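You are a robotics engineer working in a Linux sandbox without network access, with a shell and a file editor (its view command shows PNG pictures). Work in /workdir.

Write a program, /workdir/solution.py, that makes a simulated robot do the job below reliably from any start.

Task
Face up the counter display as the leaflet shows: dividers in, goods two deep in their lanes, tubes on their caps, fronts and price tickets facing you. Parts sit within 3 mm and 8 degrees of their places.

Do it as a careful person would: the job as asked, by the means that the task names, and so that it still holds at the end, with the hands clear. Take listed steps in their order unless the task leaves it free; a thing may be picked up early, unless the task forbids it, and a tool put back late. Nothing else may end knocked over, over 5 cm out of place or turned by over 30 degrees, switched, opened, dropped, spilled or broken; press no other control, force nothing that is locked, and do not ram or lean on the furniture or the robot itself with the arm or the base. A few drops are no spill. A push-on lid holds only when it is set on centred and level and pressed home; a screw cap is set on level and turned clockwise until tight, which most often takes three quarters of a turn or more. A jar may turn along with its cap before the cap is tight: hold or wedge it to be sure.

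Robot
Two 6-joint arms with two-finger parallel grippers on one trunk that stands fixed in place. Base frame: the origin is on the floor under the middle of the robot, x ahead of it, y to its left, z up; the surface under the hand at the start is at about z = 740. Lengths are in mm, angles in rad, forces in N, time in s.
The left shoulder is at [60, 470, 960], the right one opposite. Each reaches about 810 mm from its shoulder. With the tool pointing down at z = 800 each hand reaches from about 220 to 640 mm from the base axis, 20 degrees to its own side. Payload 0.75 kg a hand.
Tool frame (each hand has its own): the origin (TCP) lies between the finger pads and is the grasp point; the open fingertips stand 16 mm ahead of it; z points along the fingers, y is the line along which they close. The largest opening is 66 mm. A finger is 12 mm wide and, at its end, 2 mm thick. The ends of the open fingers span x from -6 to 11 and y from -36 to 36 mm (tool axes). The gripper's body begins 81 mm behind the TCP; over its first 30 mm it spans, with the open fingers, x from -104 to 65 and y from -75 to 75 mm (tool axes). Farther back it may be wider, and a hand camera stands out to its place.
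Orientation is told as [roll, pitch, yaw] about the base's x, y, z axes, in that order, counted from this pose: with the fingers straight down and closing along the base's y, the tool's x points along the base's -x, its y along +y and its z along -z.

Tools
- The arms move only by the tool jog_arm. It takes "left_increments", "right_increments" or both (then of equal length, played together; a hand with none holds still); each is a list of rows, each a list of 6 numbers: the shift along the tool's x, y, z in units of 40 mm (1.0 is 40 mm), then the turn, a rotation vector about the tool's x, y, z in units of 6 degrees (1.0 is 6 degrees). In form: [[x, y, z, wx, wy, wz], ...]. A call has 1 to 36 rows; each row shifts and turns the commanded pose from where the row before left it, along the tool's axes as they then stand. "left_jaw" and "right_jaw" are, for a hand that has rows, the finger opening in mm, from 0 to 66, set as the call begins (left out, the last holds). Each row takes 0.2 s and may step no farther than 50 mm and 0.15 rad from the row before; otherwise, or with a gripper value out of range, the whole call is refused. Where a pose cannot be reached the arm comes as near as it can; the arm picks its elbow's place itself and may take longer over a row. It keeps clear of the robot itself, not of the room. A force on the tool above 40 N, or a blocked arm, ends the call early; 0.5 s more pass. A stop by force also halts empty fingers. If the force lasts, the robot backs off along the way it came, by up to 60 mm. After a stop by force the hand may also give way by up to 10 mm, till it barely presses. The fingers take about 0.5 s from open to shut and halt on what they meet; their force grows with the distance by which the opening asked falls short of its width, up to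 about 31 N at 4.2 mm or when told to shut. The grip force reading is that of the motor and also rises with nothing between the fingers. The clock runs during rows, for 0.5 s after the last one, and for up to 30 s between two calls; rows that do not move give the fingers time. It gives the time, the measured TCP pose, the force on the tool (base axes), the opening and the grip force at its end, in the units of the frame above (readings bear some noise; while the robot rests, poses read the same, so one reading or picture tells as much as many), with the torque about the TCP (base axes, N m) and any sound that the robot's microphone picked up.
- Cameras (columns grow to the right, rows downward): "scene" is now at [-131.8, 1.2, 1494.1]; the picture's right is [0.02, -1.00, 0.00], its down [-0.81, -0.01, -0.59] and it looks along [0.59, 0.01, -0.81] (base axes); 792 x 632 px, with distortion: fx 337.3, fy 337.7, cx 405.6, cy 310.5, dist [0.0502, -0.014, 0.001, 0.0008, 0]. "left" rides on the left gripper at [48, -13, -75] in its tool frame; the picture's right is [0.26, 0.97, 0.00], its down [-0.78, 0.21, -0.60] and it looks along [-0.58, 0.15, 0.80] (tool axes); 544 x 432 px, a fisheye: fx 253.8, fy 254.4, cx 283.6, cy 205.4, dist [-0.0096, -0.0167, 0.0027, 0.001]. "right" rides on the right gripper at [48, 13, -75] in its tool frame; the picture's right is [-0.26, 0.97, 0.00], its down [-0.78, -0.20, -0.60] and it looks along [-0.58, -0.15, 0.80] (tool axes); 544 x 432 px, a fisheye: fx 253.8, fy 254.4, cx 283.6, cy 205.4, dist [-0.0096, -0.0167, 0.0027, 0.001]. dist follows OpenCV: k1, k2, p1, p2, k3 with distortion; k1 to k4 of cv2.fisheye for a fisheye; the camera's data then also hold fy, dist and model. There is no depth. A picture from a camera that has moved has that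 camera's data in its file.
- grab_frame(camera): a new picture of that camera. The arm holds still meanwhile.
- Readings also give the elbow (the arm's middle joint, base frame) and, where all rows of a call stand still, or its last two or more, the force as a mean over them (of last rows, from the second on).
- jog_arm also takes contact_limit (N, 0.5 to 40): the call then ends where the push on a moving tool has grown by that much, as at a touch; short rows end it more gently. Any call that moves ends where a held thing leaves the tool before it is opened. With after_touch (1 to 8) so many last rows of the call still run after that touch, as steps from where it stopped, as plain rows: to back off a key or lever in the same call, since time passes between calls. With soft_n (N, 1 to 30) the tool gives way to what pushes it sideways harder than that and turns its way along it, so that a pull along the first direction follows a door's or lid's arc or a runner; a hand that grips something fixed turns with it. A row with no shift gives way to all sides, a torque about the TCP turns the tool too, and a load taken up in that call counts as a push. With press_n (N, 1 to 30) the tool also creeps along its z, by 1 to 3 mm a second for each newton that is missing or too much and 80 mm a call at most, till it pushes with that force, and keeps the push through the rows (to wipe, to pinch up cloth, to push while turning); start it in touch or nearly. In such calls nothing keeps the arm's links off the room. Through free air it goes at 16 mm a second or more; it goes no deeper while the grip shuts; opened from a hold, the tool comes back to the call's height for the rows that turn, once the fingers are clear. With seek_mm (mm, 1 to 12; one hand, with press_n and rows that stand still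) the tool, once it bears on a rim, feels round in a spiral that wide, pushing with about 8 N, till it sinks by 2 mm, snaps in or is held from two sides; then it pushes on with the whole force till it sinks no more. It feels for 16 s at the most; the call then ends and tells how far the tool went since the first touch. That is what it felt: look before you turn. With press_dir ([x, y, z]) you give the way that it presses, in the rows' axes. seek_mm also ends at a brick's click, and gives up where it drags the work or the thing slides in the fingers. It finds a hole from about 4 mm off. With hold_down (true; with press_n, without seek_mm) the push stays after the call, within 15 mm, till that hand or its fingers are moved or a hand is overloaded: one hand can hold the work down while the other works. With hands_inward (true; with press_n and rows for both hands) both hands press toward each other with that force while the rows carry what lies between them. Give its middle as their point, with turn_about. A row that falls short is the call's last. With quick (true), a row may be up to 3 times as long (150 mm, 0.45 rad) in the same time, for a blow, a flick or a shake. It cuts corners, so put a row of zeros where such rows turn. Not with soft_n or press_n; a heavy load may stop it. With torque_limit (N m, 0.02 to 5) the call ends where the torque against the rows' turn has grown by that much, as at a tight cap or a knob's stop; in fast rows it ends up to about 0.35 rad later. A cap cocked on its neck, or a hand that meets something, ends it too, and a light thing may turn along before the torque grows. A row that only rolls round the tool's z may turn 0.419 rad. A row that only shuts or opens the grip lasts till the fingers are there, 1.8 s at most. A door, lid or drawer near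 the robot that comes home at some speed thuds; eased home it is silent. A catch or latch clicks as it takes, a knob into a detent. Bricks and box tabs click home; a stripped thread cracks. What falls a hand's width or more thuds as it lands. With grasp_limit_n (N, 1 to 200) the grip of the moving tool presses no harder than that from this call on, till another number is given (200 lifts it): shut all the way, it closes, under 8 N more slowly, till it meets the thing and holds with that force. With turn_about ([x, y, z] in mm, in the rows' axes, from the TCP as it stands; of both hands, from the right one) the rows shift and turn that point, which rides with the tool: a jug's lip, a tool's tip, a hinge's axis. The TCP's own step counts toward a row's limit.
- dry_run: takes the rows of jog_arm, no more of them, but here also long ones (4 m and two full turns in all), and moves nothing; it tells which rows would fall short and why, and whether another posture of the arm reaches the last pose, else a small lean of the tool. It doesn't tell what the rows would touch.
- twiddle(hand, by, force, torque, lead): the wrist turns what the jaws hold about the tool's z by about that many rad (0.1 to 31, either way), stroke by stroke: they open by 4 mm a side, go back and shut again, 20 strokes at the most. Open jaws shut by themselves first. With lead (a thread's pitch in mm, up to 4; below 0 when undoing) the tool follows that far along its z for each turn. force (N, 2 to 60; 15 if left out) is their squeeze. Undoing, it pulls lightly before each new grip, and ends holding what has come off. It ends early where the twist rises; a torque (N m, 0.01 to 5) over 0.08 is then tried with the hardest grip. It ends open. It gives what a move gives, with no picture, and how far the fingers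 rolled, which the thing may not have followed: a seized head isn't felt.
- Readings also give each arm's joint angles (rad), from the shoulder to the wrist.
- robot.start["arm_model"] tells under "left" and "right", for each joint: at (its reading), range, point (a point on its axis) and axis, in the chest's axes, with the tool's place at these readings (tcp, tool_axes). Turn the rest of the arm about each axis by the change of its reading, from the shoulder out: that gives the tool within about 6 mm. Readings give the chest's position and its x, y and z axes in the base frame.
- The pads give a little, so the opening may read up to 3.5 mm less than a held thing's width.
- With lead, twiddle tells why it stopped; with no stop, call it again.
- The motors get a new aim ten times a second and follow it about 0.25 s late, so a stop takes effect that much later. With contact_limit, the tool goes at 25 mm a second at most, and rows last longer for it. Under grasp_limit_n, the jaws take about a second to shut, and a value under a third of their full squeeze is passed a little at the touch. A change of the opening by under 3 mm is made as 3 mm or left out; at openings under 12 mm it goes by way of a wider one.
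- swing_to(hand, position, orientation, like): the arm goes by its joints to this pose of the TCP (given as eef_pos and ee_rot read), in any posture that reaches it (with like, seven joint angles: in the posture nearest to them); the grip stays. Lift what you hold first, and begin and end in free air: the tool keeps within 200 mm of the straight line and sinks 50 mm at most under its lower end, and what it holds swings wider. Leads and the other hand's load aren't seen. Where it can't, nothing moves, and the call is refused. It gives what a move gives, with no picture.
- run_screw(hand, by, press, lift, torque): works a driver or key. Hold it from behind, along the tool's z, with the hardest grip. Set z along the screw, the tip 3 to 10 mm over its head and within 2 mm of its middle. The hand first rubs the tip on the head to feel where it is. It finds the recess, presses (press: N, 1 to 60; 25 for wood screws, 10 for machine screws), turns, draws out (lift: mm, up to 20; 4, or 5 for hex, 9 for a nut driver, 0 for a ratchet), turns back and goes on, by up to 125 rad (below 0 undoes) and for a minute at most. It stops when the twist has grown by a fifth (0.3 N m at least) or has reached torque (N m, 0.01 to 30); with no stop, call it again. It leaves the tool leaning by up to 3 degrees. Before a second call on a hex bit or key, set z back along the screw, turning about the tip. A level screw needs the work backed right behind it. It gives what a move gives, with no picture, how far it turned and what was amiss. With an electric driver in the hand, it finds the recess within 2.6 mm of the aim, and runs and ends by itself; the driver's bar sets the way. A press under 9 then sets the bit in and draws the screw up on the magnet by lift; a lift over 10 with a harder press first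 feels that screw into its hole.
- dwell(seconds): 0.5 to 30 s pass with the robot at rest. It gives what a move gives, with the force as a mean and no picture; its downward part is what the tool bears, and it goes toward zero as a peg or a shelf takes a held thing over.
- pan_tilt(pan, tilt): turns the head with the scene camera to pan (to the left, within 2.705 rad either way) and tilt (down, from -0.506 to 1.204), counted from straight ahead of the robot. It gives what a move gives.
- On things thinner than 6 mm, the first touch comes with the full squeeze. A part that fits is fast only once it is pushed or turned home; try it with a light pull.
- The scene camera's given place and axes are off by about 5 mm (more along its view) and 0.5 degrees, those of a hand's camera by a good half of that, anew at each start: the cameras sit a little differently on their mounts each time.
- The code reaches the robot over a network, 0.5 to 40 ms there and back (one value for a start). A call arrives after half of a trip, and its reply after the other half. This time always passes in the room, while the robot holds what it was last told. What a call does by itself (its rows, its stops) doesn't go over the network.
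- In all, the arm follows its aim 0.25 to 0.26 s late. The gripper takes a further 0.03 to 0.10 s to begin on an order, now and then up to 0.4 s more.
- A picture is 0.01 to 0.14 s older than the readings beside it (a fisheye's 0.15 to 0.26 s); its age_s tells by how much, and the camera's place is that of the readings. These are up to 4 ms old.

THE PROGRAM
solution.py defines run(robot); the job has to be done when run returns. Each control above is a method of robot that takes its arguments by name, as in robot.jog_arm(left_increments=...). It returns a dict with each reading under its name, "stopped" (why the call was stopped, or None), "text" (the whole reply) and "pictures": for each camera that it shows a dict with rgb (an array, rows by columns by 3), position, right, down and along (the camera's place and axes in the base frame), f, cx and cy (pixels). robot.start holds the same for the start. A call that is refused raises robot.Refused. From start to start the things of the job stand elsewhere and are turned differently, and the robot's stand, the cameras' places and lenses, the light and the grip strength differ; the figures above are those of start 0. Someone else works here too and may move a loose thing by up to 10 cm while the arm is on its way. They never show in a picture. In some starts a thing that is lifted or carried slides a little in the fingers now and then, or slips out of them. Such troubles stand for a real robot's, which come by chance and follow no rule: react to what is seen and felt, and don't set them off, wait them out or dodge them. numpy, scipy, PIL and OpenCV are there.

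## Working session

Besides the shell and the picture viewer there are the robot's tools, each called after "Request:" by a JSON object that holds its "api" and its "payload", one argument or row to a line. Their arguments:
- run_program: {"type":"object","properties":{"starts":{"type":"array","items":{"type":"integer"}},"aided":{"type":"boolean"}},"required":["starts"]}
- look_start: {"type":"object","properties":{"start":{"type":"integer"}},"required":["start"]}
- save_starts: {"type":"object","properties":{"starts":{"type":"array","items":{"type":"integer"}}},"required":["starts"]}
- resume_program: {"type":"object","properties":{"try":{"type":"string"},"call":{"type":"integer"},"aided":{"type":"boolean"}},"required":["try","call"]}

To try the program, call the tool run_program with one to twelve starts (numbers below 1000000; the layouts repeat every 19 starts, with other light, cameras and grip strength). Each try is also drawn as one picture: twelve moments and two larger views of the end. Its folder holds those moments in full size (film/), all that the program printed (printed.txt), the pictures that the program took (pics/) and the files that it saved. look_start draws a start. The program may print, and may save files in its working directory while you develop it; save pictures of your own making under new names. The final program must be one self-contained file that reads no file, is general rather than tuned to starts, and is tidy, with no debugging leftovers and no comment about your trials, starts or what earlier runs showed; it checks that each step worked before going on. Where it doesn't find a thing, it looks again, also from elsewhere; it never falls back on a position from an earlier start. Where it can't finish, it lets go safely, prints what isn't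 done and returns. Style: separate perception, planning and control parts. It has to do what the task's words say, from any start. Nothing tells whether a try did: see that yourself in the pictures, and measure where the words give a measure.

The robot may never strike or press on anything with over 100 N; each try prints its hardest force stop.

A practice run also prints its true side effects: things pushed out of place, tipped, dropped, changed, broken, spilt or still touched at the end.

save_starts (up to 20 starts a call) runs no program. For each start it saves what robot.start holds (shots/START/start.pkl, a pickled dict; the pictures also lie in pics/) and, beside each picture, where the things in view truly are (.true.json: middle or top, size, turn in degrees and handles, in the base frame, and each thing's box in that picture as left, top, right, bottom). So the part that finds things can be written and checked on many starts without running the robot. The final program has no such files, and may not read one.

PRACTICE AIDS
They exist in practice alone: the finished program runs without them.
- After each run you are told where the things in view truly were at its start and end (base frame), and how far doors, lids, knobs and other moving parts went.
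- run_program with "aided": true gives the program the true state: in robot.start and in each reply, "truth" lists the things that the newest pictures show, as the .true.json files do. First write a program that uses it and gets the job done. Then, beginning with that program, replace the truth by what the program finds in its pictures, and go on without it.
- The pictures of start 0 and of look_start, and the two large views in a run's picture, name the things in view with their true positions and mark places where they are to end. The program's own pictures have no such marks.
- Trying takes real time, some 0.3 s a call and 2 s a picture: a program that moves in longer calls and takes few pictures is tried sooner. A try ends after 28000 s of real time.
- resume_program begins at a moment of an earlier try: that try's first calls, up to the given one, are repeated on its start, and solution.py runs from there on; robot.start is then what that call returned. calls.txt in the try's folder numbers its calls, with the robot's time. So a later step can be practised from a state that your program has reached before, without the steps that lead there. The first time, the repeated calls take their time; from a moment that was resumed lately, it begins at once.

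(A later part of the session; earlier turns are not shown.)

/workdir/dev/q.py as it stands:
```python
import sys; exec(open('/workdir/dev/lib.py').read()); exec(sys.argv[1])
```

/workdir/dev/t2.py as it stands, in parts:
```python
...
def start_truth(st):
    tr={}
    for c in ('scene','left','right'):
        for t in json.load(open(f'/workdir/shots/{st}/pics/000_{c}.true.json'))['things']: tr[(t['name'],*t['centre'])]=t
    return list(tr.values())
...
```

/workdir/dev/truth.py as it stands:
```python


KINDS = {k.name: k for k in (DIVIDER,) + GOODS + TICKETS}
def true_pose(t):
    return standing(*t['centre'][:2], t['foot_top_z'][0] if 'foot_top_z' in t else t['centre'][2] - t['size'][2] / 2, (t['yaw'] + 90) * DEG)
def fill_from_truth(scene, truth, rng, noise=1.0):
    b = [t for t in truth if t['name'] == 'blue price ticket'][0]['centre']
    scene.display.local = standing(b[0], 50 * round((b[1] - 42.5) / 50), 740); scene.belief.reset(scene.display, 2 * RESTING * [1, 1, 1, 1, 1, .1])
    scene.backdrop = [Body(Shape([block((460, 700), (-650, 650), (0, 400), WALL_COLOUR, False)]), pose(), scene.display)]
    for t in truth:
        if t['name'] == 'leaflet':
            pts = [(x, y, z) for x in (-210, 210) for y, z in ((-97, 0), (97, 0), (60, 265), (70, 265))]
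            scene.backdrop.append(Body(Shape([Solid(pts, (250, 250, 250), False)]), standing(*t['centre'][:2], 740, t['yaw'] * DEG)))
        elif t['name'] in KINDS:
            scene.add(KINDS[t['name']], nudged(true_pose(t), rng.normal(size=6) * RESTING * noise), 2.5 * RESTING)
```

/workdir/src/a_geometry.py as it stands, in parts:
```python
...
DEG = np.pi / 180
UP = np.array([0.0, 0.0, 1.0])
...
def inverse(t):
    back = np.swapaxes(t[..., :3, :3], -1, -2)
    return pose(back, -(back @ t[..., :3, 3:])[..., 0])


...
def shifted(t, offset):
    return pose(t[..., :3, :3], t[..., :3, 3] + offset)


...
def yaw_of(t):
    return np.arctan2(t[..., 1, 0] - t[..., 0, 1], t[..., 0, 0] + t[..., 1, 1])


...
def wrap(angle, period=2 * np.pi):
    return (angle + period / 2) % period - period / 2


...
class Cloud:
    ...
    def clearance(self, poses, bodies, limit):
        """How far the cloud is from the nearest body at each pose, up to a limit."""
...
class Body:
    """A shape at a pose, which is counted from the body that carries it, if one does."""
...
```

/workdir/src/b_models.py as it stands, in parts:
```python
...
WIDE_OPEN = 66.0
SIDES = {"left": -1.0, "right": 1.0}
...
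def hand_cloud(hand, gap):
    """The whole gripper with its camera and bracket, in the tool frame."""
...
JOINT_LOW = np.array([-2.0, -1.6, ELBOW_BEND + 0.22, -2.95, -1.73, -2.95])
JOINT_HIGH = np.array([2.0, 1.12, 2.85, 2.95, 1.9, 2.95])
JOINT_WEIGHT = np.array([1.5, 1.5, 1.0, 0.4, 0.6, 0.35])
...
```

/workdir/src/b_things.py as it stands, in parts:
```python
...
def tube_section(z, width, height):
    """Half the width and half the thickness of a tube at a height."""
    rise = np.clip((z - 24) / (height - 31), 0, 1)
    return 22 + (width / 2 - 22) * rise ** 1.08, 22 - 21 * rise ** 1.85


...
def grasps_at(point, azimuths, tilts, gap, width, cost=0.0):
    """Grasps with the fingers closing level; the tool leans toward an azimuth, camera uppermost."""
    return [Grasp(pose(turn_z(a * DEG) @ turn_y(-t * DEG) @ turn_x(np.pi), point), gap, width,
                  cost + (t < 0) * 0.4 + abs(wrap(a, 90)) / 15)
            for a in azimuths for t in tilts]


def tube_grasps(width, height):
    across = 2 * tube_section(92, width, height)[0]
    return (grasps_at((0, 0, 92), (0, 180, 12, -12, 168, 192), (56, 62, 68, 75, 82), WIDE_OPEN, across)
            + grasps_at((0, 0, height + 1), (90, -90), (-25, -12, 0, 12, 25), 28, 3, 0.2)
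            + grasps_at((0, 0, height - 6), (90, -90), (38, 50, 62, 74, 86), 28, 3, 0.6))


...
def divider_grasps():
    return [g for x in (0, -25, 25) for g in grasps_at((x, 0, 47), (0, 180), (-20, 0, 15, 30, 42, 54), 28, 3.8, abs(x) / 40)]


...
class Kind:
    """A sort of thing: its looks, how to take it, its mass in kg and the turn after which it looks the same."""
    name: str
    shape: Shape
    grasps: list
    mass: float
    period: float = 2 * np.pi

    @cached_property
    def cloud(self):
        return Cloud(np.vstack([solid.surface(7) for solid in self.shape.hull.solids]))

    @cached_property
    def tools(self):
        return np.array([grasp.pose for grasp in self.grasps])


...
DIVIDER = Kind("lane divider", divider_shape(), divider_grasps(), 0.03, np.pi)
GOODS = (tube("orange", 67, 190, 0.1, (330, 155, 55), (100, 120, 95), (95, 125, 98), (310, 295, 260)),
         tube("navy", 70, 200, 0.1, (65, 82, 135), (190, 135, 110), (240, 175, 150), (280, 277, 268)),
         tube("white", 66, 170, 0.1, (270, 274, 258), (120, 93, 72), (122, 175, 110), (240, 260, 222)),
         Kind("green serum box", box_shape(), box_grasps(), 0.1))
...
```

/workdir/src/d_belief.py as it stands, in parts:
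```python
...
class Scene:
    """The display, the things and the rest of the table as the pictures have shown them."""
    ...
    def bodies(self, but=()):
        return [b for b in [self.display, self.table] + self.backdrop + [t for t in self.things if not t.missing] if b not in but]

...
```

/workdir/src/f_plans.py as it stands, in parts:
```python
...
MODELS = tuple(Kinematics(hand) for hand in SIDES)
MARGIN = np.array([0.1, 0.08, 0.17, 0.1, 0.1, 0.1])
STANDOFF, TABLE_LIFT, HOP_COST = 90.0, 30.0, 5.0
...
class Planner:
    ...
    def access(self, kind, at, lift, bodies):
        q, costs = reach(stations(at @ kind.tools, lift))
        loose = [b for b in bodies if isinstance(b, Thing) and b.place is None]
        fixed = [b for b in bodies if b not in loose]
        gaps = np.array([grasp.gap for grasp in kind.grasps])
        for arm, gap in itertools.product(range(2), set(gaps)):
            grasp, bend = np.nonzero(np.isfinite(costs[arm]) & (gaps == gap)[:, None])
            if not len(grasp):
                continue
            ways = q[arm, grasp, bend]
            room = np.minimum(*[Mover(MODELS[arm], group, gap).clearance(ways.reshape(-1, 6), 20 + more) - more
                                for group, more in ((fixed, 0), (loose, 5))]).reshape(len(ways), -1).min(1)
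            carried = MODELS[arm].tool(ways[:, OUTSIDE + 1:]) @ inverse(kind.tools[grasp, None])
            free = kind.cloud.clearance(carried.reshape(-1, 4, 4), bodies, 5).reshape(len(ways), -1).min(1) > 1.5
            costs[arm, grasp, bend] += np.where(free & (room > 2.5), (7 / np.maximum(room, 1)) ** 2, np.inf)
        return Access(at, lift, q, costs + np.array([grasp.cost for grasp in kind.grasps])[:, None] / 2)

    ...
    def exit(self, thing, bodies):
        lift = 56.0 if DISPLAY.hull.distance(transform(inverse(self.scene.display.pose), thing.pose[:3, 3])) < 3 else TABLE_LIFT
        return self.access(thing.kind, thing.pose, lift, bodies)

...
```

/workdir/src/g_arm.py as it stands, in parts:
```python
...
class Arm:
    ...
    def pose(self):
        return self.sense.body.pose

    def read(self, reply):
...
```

```bash
cd /workdir && python3 - <<'E'
import re
def sub(f,a,b):
    s=open(f).read(); assert s.count(a)==1,(f,a,s.count(a)); open(f,'w').write(s.replace(a,b))
sub('src/b_models.py','[2.0, 1.12, 2.85','[2.0, 1.21, 2.85')
sub('src/f_plans.py','[0.1, 0.08, 0.17','[0.1, 0.05, 0.17')
sub('src/b_things.py','''    across = 2 * tube_section(92, width, height)[0]
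    return (grasps_at((0, 0, 92), (0, 180, 12, -12, 168, 192), (56, 62, 68, 75, 82), WIDE_OPEN, across)
            + grasps_at((0, 0, height + 1)''','''    wide, thick = tube_section(92, width, height)
    body = [g for a in range(0, 360, 15) for g in grasps_at(
        (0, 0, 92), (a,), (56, 62, 68, 75, 82), WIDE_OPEN, 2 * np.hypot(wide * np.cos(a * DEG), thick * np.sin(a * DEG)))]
    return (body + grasps_at((0, 0, height + 1)''')
sub('src/b_things.py','''[g for x in (0, -25, 25) for g in grasps_at((x, 0, 47), (0, 180), (-20, 0, 15, 30, 42, 54), 28, 3.8, abs(x) / 40)]''',
 '''[g for x in (0, -20, 20, -38, 38) for g in grasps_at((x, 0, 47), (0, 180), (-20, 0, 15, 30, 42, 54), 28, 3.8, (x / 30) ** 2)]''')
sub('src/b_things.py','''    @cached_property
    def cloud(self):''','''    def __post_init__(self):
        body = [Body(self.shape, pose())]
        self.grasps = [g for g in self.grasps
                       if min(hand_cloud(hand, g.gap).clearance(g.pose[None], body, 5)[0] for hand in SIDES) > 3]

    @cached_property
    def cloud(self):''')
sub('src/f_plans.py','''        gaps = np.array([grasp.gap for grasp in kind.grasps])
''','''        gaps = np.array([grasp.gap for grasp in kind.grasps])
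        needed = min(1.5, kind.cloud.clearance(shifted(at, 3 * UP)[None], bodies, 5)[0] - 0.7)
''')
sub('src/f_plans.py','.min(1) > 1.5','.min(1) > needed')
E
cd dev; export OMP_NUM_THREADS=1; python3 q.py "
for k in KINDS.values(): print(k.name,len(k.grasps))"; (python3 t2.py 0 1 2 3 4 5 6 7 8 9 > /tmp/a.txt &  python3 t2.py 10 11 12 13 14 15 16 17 18 > /tmp/b.txt; wait); grep -hE -A3 "STUCK" /tmp/a.txt /tmp/b.txt; grep -hE "start|hops" /tmp/a.txt /tmp/b.txt | paste - -
```

```text
lane divider 60
orange tube 120
navy tube 120
white tube 138
green serum box 40
orange price ticket 42
blue price ticket 42
white price ticket 42
green price ticket 42
  STUCK
      lane divider [330.  83.] 116 groove 2  | src [0.46 1.25] tgt [1.89 2.06] | src [0.24 0.32] tgt [1.06 1.06] | src [0.24 0.32] tgt [1.06 1.06]
   navy tube          [ 520. -287.] -> back of lane 2   ( 194   40    0) r h 92 tilt 62 cost 5.9 1.7s
   white tube         [337. -67.] -> spot             ( -41 -276   41) r h171 tilt  0 cost 9.0 8.0s
--
  STUCK
      orange tube [ 713. -161.] -166 front of lane 1  | src [inf inf] tgt [0.58  inf] | src [inf inf] tgt [0.58  inf] | src [inf inf] tgt [0.24  inf]
hops 14
start 2 15 [ 358. -150.]
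--
  STUCK
      white tube [637. 301.] -173 back of lane 3  | src [0.47  inf] tgt [inf inf] | src [0.47  inf] tgt [5.73  inf] | src [0.47  inf] tgt [0.31 1.23]
      white tube [ 366. -420.] 65 back of lane 3  | src [ inf 0.34] tgt [inf inf] | src [ inf 0.34] tgt [5.73  inf] | src [ inf 0.34] tgt [0.31 1.23]
   green serum box    [451. 503.] -> front of lane 4  ( 137 -120    0) l h116 tilt 50 cost 4.3 2.3s
--
  STUCK
      white tube [625.   0.] -127 front of lane 3  | src [inf inf] tgt [inf inf] | src [inf inf] tgt [5.69  inf] | src [inf inf] tgt [0.25 0.63]
hops 15
start 5 15 [ 408. -150.]
--
  STUCK
      lane divider [340. 151.] -114 groove 1  | src [0.23 1.47] tgt [inf inf] | src [0.23 1.47] tgt [ inf 0.65] | src [0.23 1.47] tgt [ inf 0.65]
      lane divider [ 356. -108.] 123 groove 1  | src [0.79 0.34] tgt [inf inf] | src [0.79 0.23] tgt [ inf 0.65] | src [0.79 0.23] tgt [ inf 0.65]
      lane divider [340. 151.] -114 groove 2  | src [0.23 1.47] tgt [inf inf] | src [0.23 1.47] tgt [ inf 0.35] | src [0.23 1.47] tgt [ inf 0.35]
--
  STUCK
      lane divider [ 356. -108.] 123 groove 2  | src [0.79 0.34] tgt [inf inf] | src [0.79 0.23] tgt [ inf 0.35] | src [0.79 0.23] tgt [ inf 0.35]
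   orange tube        [496. 178.] -> back of lane 1   ( 194  120    0) l h 92 tilt 68 cost 4.2 2.2s
   green serum box    [ 391. -380.] -> back of lane 4   ( 194 -120    0) r h116 tilt 62 cost 5.8 1.0s
--
  STUCK
      white tube [526. 418.] 19 back of lane 3  | src [0.21  inf] tgt [inf inf] | src [0.21  inf] tgt [ inf 5.72] | src [0.21  inf] tgt [ inf 0.33]
      white tube [ 513. -420.] -175 back of lane 3  | src [ inf 0.33] tgt [inf inf] | src [ inf 0.33] tgt [ inf 5.72] | src [ inf 0.33] tgt [ inf 0.33]
   orange tube        [ 545. -554.] -> front of lane 1  ( 137  120    0) r h 92 tilt 62 cost 5.2 2.4s
--
  STUCK
      navy tube [ 618. -336.] 98 back of lane 2  | src [inf inf] tgt [ inf 5.77] | src [inf inf] tgt [inf 3.6] | src [inf inf] tgt [ inf 0.41]
      navy tube [574. 149.] -44 back of lane 2  | src [0.51  inf] tgt [ inf 5.77] | src [0.51  inf] tgt [inf 3.6] | src [0.51  inf] tgt [ inf 0.41]
   orange tube        [ 667. -560.] -> spot             ( -70 -162  177) r h 92 tilt 68 cost 8.4 6.9s
--
  STUCK
      navy tube [ 677. -203.] 114 back of lane 2  | src [inf inf] tgt [ inf 6.34] | src [inf inf] tgt [inf 4.6] | src [inf inf] tgt [1.13 0.98]
      navy tube [674.  74.] -119 back of lane 2  | src [inf inf] tgt [ inf 6.34] | src [inf inf] tgt [inf 4.6] | src [inf inf] tgt [1.13 0.98]
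   orange tube        [ 503. -378.] -> front of lane 1  ( 137  120    0) r h 92 tilt 62 cost 7.6 2.2s
--
  STUCK
      navy tube [674.  74.] -119 front of lane 2  | src [inf inf] tgt [5.82 5.72] | src [inf inf] tgt [3.06 2.78] | src [inf inf] tgt [0.44 0.34]
hops 10
start 9 15 [ 358. -100.]
--
  STUCK
      white tube [638.  -2.] 165 front of lane 3  | src [inf inf] tgt [inf inf] | src [inf inf] tgt [5.69  inf] | src [inf inf] tgt [0.25 0.63]
hops 14
start 16 15 [358. 100.]
start 0 15 [408. -50.]	hops 16
start 1 15 [408.   0.]	hops 14
start 2 15 [ 358. -150.]	hops 16
start 3 15 [358. 100.]	hops 13
start 4 15 [358. 100.]	hops 15
start 5 15 [ 408. -150.]	hops 18
start 6 15 [ 408. -100.]	hops 11
start 7 15 [ 358. -300.]	hops 14
start 8 15 [408. -50.]	hops 10
start 9 15 [ 358. -100.]	hops 14
start 10 15 [408. -50.]	hops 17
start 11 15 [408. -50.]	hops 17
start 12 15 [ 358. -100.]	hops 16
start 13 15 [408.  50.]	hops 17
start 14 15 [358. 100.]	hops 16
start 15 15 [358. 100.]	hops 14
start 16 15 [358. 100.]	hops 19
start 17 15 [358. 100.]	hops 15
start 18 15 [ 358. -150.]	hops 14
```

```bash
cd /workdir && cat /tmp/a.txt | cut -c1-180 | head -150
```

```text
start 0 15 [408. -50.]
   lane divider       [328. -76.] -> groove 3         ( 168  -80    0) r h 47 tilt 15 cost 2.0 1.5s
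   lane divider       [340. 142.] -> groove 2         ( 168    0    0) r h 47 tilt 42 cost 1.9 0.5s
   lane divider       [ 402. -354.] -> spot             ( -75  -26   88) r h 47 tilt  0 cost 7.5 1.1s
   lane divider       [333. -76.] -> groove 1         ( 168   80  180) l h 47 tilt 42 cost 1.6 0.1s
   navy tube          [ 506. -303.] -> back of lane 2   ( 194   40    0) r h 92 tilt 68 cost 4.0 2.1s
   white tube         [ 499. -456.] -> back of lane 3   ( 194  -40    0) r h164 tilt 62 cost 3.5 0.8s
   orange tube        [466. 238.] -> back of lane 1   ( 194  120    0) l h 92 tilt 62 cost 3.0 0.4s
   green serum box    [ 591. -327.] -> spot             ( 115 -304 -136) r h116 tilt  0 cost 6.9 1.5s
   green serum box    [ 523. -354.] -> back of lane 4   ( 194 -120    0) r h116 tilt 50 cost 1.3 0.1s
   navy tube          [384. 434.] -> front of lane 2  ( 137   40    0) l h 92 tilt 56 cost 5.9 2.2s
   white tube         [346. 316.] -> spot             ( -72  153   32) l h171 tilt  0 cost 10.6 5.2s
   white tube         [336. 103.] -> front of lane 3  ( 137  -40    0) r h164 tilt 62 cost 4.2 0.6s
   orange tube        [ 606. -459.] -> spot             ( -71  -70   43) r h191 tilt 25 cost 10.2 1.9s
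   orange tube        [ 337. -120.] -> front of lane 1  ( 137  120    0) l h184 tilt 50 cost 4.1 0.4s
   green serum box    [612. 288.] -> spot             ( -69   56   80) l h116 tilt 25 cost 10.8 0.5s
   green serum box    [339.   6.] -> front of lane 4  ( 137 -120    0) r h116 tilt 74 cost 4.5 0.1s
hops 16
start 1 15 [408.   0.]
   lane divider       [ 346. -231.] -> groove 3         ( 168  -80    0) r h 47 tilt 30 cost 2.5 1.3s
   lane divider       [450. -35.] -> groove 1         ( 168   80    0) l h 47 tilt 30 cost 3.3 0.5s
  STUCK
      lane divider [330.  83.] 116 groove 2  | src [0.46 1.25] tgt [1.89 2.06] | src [0.24 0.32] tgt [1.06 1.06] | src [0.24 0.32] tgt [1.06 1.06]
   navy tube          [ 520. -287.] -> back of lane 2   ( 194   40    0) r h 92 tilt 62 cost 5.9 1.7s
   white tube         [337. -67.] -> spot             ( -41 -276   41) r h171 tilt  0 cost 9.0 8.0s
   white tube         [ 367. -276.] -> back of lane 3   ( 194  -40    0) r h 92 tilt 56 cost 3.1 0.7s
   green serum box    [350. 395.] -> spot             ( -74  204   -4) l h116 tilt 12 cost 8.2 1.3s
   green serum box    [334. 204.] -> back of lane 4   ( 194 -120    0) r h116 tilt 74 cost 2.0 0.4s
   orange tube        [614. 401.] -> spot             ( 220  390  110) l h 92 tilt 56 cost 7.7 7.8s
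   orange tube        [628. 390.] -> back of lane 1   ( 194  120    0) l h184 tilt 74 cost 1.8 0.3s
   navy tube          [447. 462.] -> front of lane 2  ( 137   40    0) l h 92 tilt 56 cost 5.9 2.3s
   white tube         [432. 263.] -> spot             ( -66   43   10) l h171 tilt  0 cost 10.8 3.0s
   white tube         [342.  43.] -> front of lane 3  ( 137  -40    0) r h164 tilt 62 cost 4.2 0.7s
   green serum box    [ 681. -467.] -> spot             ( 276 -469   40) r h116 tilt 62 cost 10.9 0.5s
   green serum box    [ 684. -469.] -> front of lane 4  ( 137 -120    0) r h116 tilt 74 cost 5.2 0.2s
  STUCK
      orange tube [ 713. -161.] -166 front of lane 1  | src [inf inf] tgt [0.58  inf] | src [inf inf] tgt [0.58  inf] | src [inf inf] tgt [0.24  inf]
hops 14
start 2 15 [ 358. -150.]
   lane divider       [ 307. -414.] -> groove 3         ( 168  -80  180) r h 47 tilt  0 cost 1.9 1.9s
   lane divider       [401. -83.] -> groove 1         ( 168   80  180) r h 47 tilt 30 cost 2.0 0.8s
   lane divider       [436. 228.] -> spot             ( -64   87  -90) l h 47 tilt 20 cost 8.3 0.8s
   lane divider       [294. -63.] -> groove 2         ( 168    0    0) r h 47 tilt 15 cost 0.8 0.2s
   green serum box    [ 465. -403.] -> back of lane 4   ( 194 -120    0) r h116 tilt 25 cost 2.6 2.6s
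   navy tube          [ 586. -344.] -> back of lane 2   ( 194   40    0) r h194 tilt 50 cost 3.0 1.5s
   orange tube        [488. 102.] -> back of lane 1   ( 194  120    0) l h 92 tilt 68 cost 3.3 1.0s
   white tube         [ 551. -432.] -> spot             ( 163 -283   -5) r h171 tilt  0 cost 7.0 5.7s
   white tube         [ 521. -433.] -> back of lane 3   ( 194  -40    0) r h171 tilt 25 cost 1.3 0.5s
   navy tube          [311. 129.] -> front of lane 2  ( 137   40    0) r h 92 tilt 62 cost 3.7 2.5s
   green serum box    [671. 195.] -> spot             (  70  291   83) l h116 tilt 50 cost 8.6 4.5s
   green serum box    [428. 141.] -> front of lane 4  ( 137 -120    0) r h116 tilt 62 cost 2.5 0.7s
   white tube         [413. 346.] -> spot             ( -52  271   -8) l h171 tilt  0 cost 8.1 2.8s
   white tube         [306. 121.] -> front of lane 3  ( 137  -40    0) r h171 tilt 25 cost 2.3 0.8s
   orange tube        [ 423. -591.] -> spot             (  61 -319   89) r h191 tilt  0 cost 8.3 1.8s
   orange tube        [ 419. -469.] -> front of lane 1  ( 137  120    0) r h 92 tilt 62 cost 3.2 0.5s
hops 16
start 3 15 [358. 100.]
   lane divider       [300. 331.] -> groove 1         ( 168   80  180) l h 47 tilt  0 cost 1.9 2.2s
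   lane divider       [ 327. -159.] -> groove 3         ( 168  -80  180) l h 47 tilt 42 cost 2.2 0.7s
   lane divider       [398. 132.] -> groove 2         ( 168    0    0) l h 47 tilt 15 cost 3.4 0.2s
   green serum box    [ 426. -256.] -> back of lane 4   ( 194 -120    0) r h116 tilt 50 cost 2.4 2.2s
   orange tube        [289. 432.] -> back of lane 1   ( 194  120    0) l h191 tilt 25 cost 6.3 1.0s
   navy tube          [402. 321.] -> back of lane 2   ( 194   40    0) l h 92 tilt 56 cost 9.2 0.9s
  STUCK
      white tube [637. 301.] -173 back of lane 3  | src [0.47  inf] tgt [inf inf] | src [0.47  inf] tgt [5.73  inf] | src [0.47  inf] tgt [0.31 1.23]
      white tube [ 366. -420.] 65 back of lane 3  | src [ inf 0.34] tgt [inf inf] | src [ inf 0.34] tgt [5.73  inf] | src [ inf 0.34] tgt [0.31 1.23]
   green serum box    [451. 503.] -> front of lane 4  ( 137 -120    0) l h116 tilt 50 cost 4.3 2.3s
   white tube         [ 366. -420.] -> spot             ( -55 -265   -6) r h171 tilt  0 cost 9.3 2.6s
   white tube         [ 303. -165.] -> front of lane 3  ( 137  -40    0) l h164 tilt 38 cost 3.2 0.8s
   navy tube          [ 546. -304.] -> spot             (  81 -249    6) r h 92 tilt 68 cost 8.0 1.8s
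   navy tube          [ 439. -149.] -> front of lane 2  ( 137   40    0) l h194 tilt 62 cost 2.1 0.4s
   orange tube        [ 661. -116.] -> spot             ( -79 -258  -33) r h 92 tilt 68 cost 9.4 2.8s
   orange tube        [ 279. -158.] -> front of lane 1  ( 137  120    0) l h184 tilt 74 cost 1.7 0.3s
hops 13
start 4 15 [358. 100.]
   lane divider       [276.  94.] -> groove 1         ( 168   80  180) l h 47 tilt  0 cost 1.6 2.0s
   lane divider       [403. 158.] -> groove 2         ( 168    0  180) l h 47 tilt 15 cost 2.1 0.7s
   lane divider       [ 306. -191.] -> spot             ( -76 -214 -109) r h 47 tilt  0 cost 8.3 1.8s
   lane divider       [ 282. -114.] -> groove 3         ( 168  -80    0) l h 47 tilt 30 cost 1.4 0.1s
   green serum box    [ 378. -295.] -> back of lane 4   ( 194 -120    0) r h116 tilt 50 cost 3.3 2.6s
   orange tube        [405. 484.] -> back of lane 1   ( 194  120    0) l h184 tilt 50 cost 5.6 1.3s
   white tube         [549. 372.] -> spot             ( 192  289  -60) l h171 tilt  0 cost 11.7 6.6s
   white tube         [550. 389.] -> back of lane 3   ( 194  -40    0) l h 92 tilt 68 cost 6.1 1.1s
   navy tube          [402. 346.] -> spot             (  93  314   33) l h201 tilt  0 cost 12.1 6.1s
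   navy tube          [451. 414.] -> back of lane 2   ( 194   40    0) l h 92 tilt 68 cost 6.2 0.6s
   green serum box    [390. 609.] -> front of lane 4  ( 137 -120    0) l h116 tilt 50 cost 3.6 2.7s
   orange tube        [ 473. -146.] -> spot             (  93 -237   61) r h191 tilt 25 cost 11.1 3.0s
   orange tube        [ 451. -137.] -> front of lane 1  ( 137  120    0) l h184 tilt 74 cost 5.6 1.0s
   navy tube          [ 593. -164.] -> spot             ( -41 -327 -100) r h194 tilt 62 cost 16.2 4.8s
   navy tube          [ 317. -227.] -> front of lane 2  ( 137   40    0) l h 92 tilt 62 cost 9.1 0.7s
  STUCK
      white tube [625.   0.] -127 front of lane 3  | src [inf inf] tgt [inf inf] | src [inf inf] tgt [5.69  inf] | src [inf inf] tgt [0.25 0.63]
hops 15
start 5 15 [ 408. -150.]
   lane divider       [ 344. -185.] -> groove 3         ( 168  -80    0) r h 47 tilt 15 cost 1.6 2.0s
   lane divider       [ 368. -503.] -> groove 2         ( 168    0    0) r h 47 tilt 30 cost 1.4 0.6s
   lane divider       [351.  35.] -> groove 1         ( 168   80  180) r h 47 tilt 30 cost 1.5 0.2s
   green serum box    [ 473. -438.] -> back of lane 4   ( 194 -120    0) r h116 tilt 12 cost 5.5 2.2s
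   white tube         [ 524. -562.] -> spot             (  53 -315   81) r h171 tilt  0 cost 11.2 5.1s
   white tube         [ 461. -465.] -> back of lane 3   ( 194  -40    0) r h 92 tilt 68 cost 5.8 1.2s
   navy tube          [ 643. -427.] -> spot             ( 190 -284   72) r h 92 tilt 68 cost 10.4 3.3s
   navy tube          [ 598. -434.] -> back of lane 2   ( 194   40    0) r h 92 tilt 68 cost 4.8 0.9s
   orange tube        [413. 144.] -> spot             ( 101  293   28) l h191 tilt 25 cost 9.2 6.1s
   orange tube        [509. 143.] -> back of lane 1   ( 194  120    0) l h 92 tilt 68 cost 3.1 0.4s
   green serum box    [506. 337.] -> spot             ( -25  289   96) l h116 tilt  0 cost 8.5 3.8s
   green serum box    [383. 139.] -> front of lane 4  ( 137 -120    0) r h116 tilt 50 cost 2.9 0.8s
   navy tube          [491. 245.] -> spot             (  99  242   75) l h 92 tilt 68 cost 8.3 2.4s
   navy tube          [507.  92.] -> front of lane 2  ( 137   40    0) r h 92 tilt 56 cost 2.6 0.7s
   orange tube        [ 687. -306.] -> spot             ( -68   95   14) r h191 tilt 25 cost 10.0 3.2s
   orange tube        [340. -55.] -> front of lane 1  ( 137  120    0) l h184 tilt 86 cost 2.4 0.6s
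   white tube         [633. 128.] -> spot             ( -67  141   19) l h 92 tilt 62 cost 9.5 1.1s
   white tube         [341.  -9.] -> front of lane 3  ( 137  -40    0) r h171 tilt 25 cost 1.1 0.4s
hops 18
start 6 15 [ 408. -100.]
   lane divider       [339.  11.] -> groove 3         ( 168  -80    0) r h 47 tilt  0 cost 2.8 2.3s
  STUCK
      lane divider [340. 151.] -114 groove 1  | src [0.23 1.47] tgt [inf inf] | src [0.23 1.47] tgt [ inf 0.65] | src [0.23 1.47] tgt [ inf 0.65]
      lane divider [ 356. -108.] 123 groove 1  | src [0.79 0.34] tgt [inf inf] | src [0.79 0.23] tgt [ inf 0.65] | src [0.79 0.23] tgt [ inf 0.65]
      lane divider [340. 151.] -114 groove 2  | src [0.23 1.47] tgt [inf inf] | src [0.23 1.47] tgt [ inf 0.35] | src [0.23 1.47] tgt [ inf 0.35]
      lane divider [ 356. -108.] 123 groove 2  | src [0.79 0.34] tgt [inf inf] | src [0.79 0.23] tgt [ inf 0.35] | src [0.79 0.23] tgt [ inf 0.35]
  STUCK
      lane divider [ 356. -108.] 123 groove 2  | src [0.79 0.34] tgt [inf inf] | src [0.79 0.23] tgt [ inf 0.35] | src [0.79 0.23] tgt [ inf 0.35]
   orange tube        [496. 178.] -> back of lane 1   ( 194  120    0) l h 92 tilt 68 cost 4.2 2.2s
   green serum box    [ 391. -380.] -> back of lane 4   ( 194 -120    0) r h116 tilt 62 cost 5.8 1.0s
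   navy tube          [ 451. -125.] -> spot             ( -32 -277   83) r h201 tilt 12 cost 14.4 3.6s
   navy tube          [ 376. -377.] -> back of lane 2   ( 194   40    0) r h 92 tilt 68 cost 8.7 0.8s
  STUCK
      white tube [526. 418.] 19 back of lane 3  | src [0.21  inf] tgt [inf inf] | src [0.21  inf] tgt [ inf 5.72] | src [0.21  inf] tgt [ inf 0.33]
      white tube [ 513. -420.] -175 back of lane 3  | src [ inf 0.33] tgt [inf inf] | src [ inf 0.33] tgt [ inf 5.72] | src [ inf 0.33] tgt [ inf 0.33]
   orange tube        [ 545. -554.] -> front of lane 1  ( 137  120    0) r h 92 tilt 62 cost 5.2 2.4s
   white tube         [ 513. -420.] -> front of lane 3  ( 137  -40    0) r h164 tilt 38 cost 6.3 0.6s
   green serum box    [360. 333.] -> spot             (   3  273   43) l h116 tilt 12 cost 13.1 1.5s
   green serum box    [411. 173.] -> front of lane 4  ( 137 -120    0) r h116 tilt 74 cost 7.4 0.4s
   navy tube          [594. 315.] -> spot             ( -12  274   50) l h 92 tilt 62 cost 13.4 2.5s
   navy tube          [396. 174.] -> front of lane 2  ( 137   40    0) r h 92 tilt 68 cost 6.9 0.5s
hops 11
start 7 15 [ 358. -300.]
   lane divider       [ 305. -153.] -> groove 1         ( 168   80  180) r h 47 tilt  0 cost 1.5 2.6s
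   lane divider       [407. -48.] -> groove 2         ( 168    0  180) r h 47 tilt 30 cost 1.6 0.7s
   lane divider       [ 308. -427.] -> groove 3         ( 168  -80  180) r h 47 tilt 20 cost 2.4 0.2s
   green serum box    [604.  -5.] -> back of lane 4   ( 194 -120    0) r h116 tilt 50 cost 2.9 2.9s
   white tube         [ 447. -568.] -> back of lane 3   ( 194  -40    0) r h 92 tilt 68 cost 5.4 1.5s
   orange tube        [420. 177.] -> spot             (  70  382   96) l h191 tilt 25 cost 10.5 31.1s
   orange tube        [428.  82.] -> back of lane 1   ( 194  120    0) r h 92 tilt 56 cost 4.6 1.0s
  STUCK
      navy tube [ 618. -336.] 98 back of lane 2  | src [inf inf] tgt [ inf 5.77] | src [inf inf] tgt [inf 3.6] | src [inf inf] tgt [ inf 0.41]
      navy tube [574. 149.] -44 back of lane 2  | src [0.51  inf] tgt [ inf 5.77] | src [0.51  inf] tgt [inf 3.6] | src [0.51  inf] tgt [ inf 0.41]
   orange tube        [ 667. -560.] -> spot             ( -70 -162  177) r h 92 tilt 68 cost 8.4 6.9s
   orange tube        [ 288. -462.] -> front of lane 1  ( 137  120    0) r h191 tilt 25 cost 2.3 0.8s
   navy tube          [574. 149.] -> spot             ( 124  309  -78) l h 92 tilt 68 cost 7.9 7.3s
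```

```bash
cd /workdir/dev && cat > t4.py <<'E'
exec(open('t2.py').read().split("if __name__")[0])
for st in range(19):
    rng=np.random.default_rng(0); sc=Scene(); fill_from_truth(sc,start_truth(st),rng,0); pl=Planner(sc,rng)
    B=[b for b in sc.bodies() if not isinstance(b,Thing)]
    for t in sc.things:
        if t.kind not in GOODS+(DIVIDER,): continue
        c=pl.exit(t,B).costs
        if c.min()<2: continue
        rel=inverse(sc.display.pose)@t.pose
        print(st,t.kind.name,np.round(t.pose[:2,3]),'rel',np.round(rel[:2,3]),round(yaw_of(t.pose)/DEG),'cost %.1f'%c.min())
        if 'tube' not in t.kind.name: continue
        w,h={'o':(67,190),'n':(70,200),'w':(66,170)}[t.kind.name[0]]
        for z in (70,92,110,125,140,155):
            wide,thick=tube_section(z,w,h); G=[g for a in range(0,360,10) for g in grasps_at((0,0,z),(a,),(45,52,60,68,76,84,92,100),66,2*np.hypot(wide*np.cos(a*DEG),thick*np.sin(a*DEG)))]
            for g in G: g.cost=0
            k=Kind('x',t.kind.shape,G,.1); c=pl.access(k,t.pose,30,B).costs.min((0,2)); ok=np.argsort(c)[:6]
            print('     z',z,' '.join('(az %d t %d: %.1f)'%(wrap(np.arctan2(-k.grasps[i].pose[0,1],k.grasps[i].pose[1,1]),np.pi)/DEG,np.arccos(-k.grasps[i].pose[2,2])/DEG+.5,c[i]) for i in ok if np.isfinite(c[i])))
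E
OMP_NUM_THREADS=1 python3 t4.py
```

```text
1 orange tube [ 713. -161.] rel [ 305. -161.] -166 cost inf
     z 70 
     z 92 (az 0 t 52: 5.2)
     z 110 (az -10 t 52: 0.8) (az 30 t 52: 0.8) (az 40 t 60: 0.9) (az 30 t 60: 1.0) (az 0 t 52: 1.0) (az 0 t 45: 1.1)
     z 125 (az 40 t 68: 0.5) (az 40 t 60: 0.6) (az 29 t 68: 0.6) (az 40 t 76: 0.7) (az 30 t 60: 0.7) (az 30 t 52: 0.7)
     z 140 (az 29 t 84: 0.5) (az 40 t 76: 0.5) (az 40 t 68: 0.5) (az 40 t 84: 0.5) (az 29 t 76: 0.5) (az 40 t 60: 0.6)
     z 155 (az 40 t 76: 0.4) (az 29 t 92: 0.4) (az 29 t 84: 0.5) (az 40 t 84: 0.5) (az 40 t 68: 0.5) (az -20 t 68: 0.5)
4 white tube [625.   0.] rel [ 267. -100.] -127 cost inf
     z 70 
     z 92 
     z 110 
     z 125 
     z 140 
     z 155 
7 navy tube [ 618. -336.] rel [260. -36.] 98 cost inf
     z 70 
     z 92 
     z 110 
     z 125 (az -9 t 45: 0.5) (az -9 t 52: 1.2)
     z 140 (az -9 t 52: 0.4)
     z 155 
8 navy tube [ 677. -203.] rel [ 269. -153.] 114 cost inf
     z 70 
     z 92 
     z 110 (az -50 t 68: 3.4) (az -40 t 68: 4.0) (az -40 t 60: 6.5)
     z 125 (az -50 t 68: 0.3) (az -50 t 60: 0.4) (az -50 t 76: 0.4) (az -50 t 52: 0.5) (az -40 t 68: 0.5) (az -40 t 60: 0.6)
     z 140 (az -50 t 76: 0.3) (az -50 t 68: 0.3) (az -50 t 84: 0.3) (az -50 t 60: 0.3) (az -50 t 52: 0.4) (az -40 t 68: 0.4)
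     z 155 (az -50 t 76: 0.3) (az -50 t 84: 0.3) (az -50 t 68: 0.3) (az -50 t 60: 0.3) (az -50 t 92: 0.3) (az -50 t 52: 0.4)
8 navy tube [674.  74.] rel [266. 124.] -119 cost inf
     z 70 
     z 92 
     z 110 
     z 125 
     z 140 
     z 155 
12 navy tube [ 614. -267.] rel [ 256. -167.] -52 cost 4.0
     z 70 
     z 92 (az -40 t 60: 3.0) (az -40 t 68: 3.1) (az -40 t 76: 3.2) (az -29 t 60: 3.2)
     z 110 (az -40 t 84: 2.1) (az -50 t 84: 2.2) (az -40 t 76: 2.3) (az -29 t 52: 2.4) (az -29 t 60: 2.6) (az -50 t 76: 2.7)
     z 125 (az -60 t 68: 0.3) (az -50 t 68: 0.3) (az -60 t 76: 0.3) (az -70 t 68: 0.3) (az -50 t 76: 0.3) (az -70 t 76: 0.3)
     z 140 (az -60 t 84: 0.2) (az -60 t 76: 0.2) (az -50 t 76: 0.2) (az -50 t 68: 0.2) (az -60 t 68: 0.2) (az -70 t 92: 0.2)
     z 155 (az -60 t 84: 0.2) (az -60 t 76: 0.2) (az -50 t 76: 0.2) (az -70 t 92: 0.2) (az -50 t 68: 0.2) (az -60 t 68: 0.2)
15 white tube [638.  -2.] rel [ 280. -102.] 165 cost inf
     z 70 
     z 92 
     z 110 
     z 125 (az 80 t 68: 1.1) (az 80 t 76: 1.5)
     z 140 (az 80 t 76: 0.8) (az 80 t 68: 0.9) (az 80 t 84: 1.5)
     z 155 (az 80 t 76: 0.7) (az 80 t 68: 0.8) (az 80 t 84: 0.8)
```

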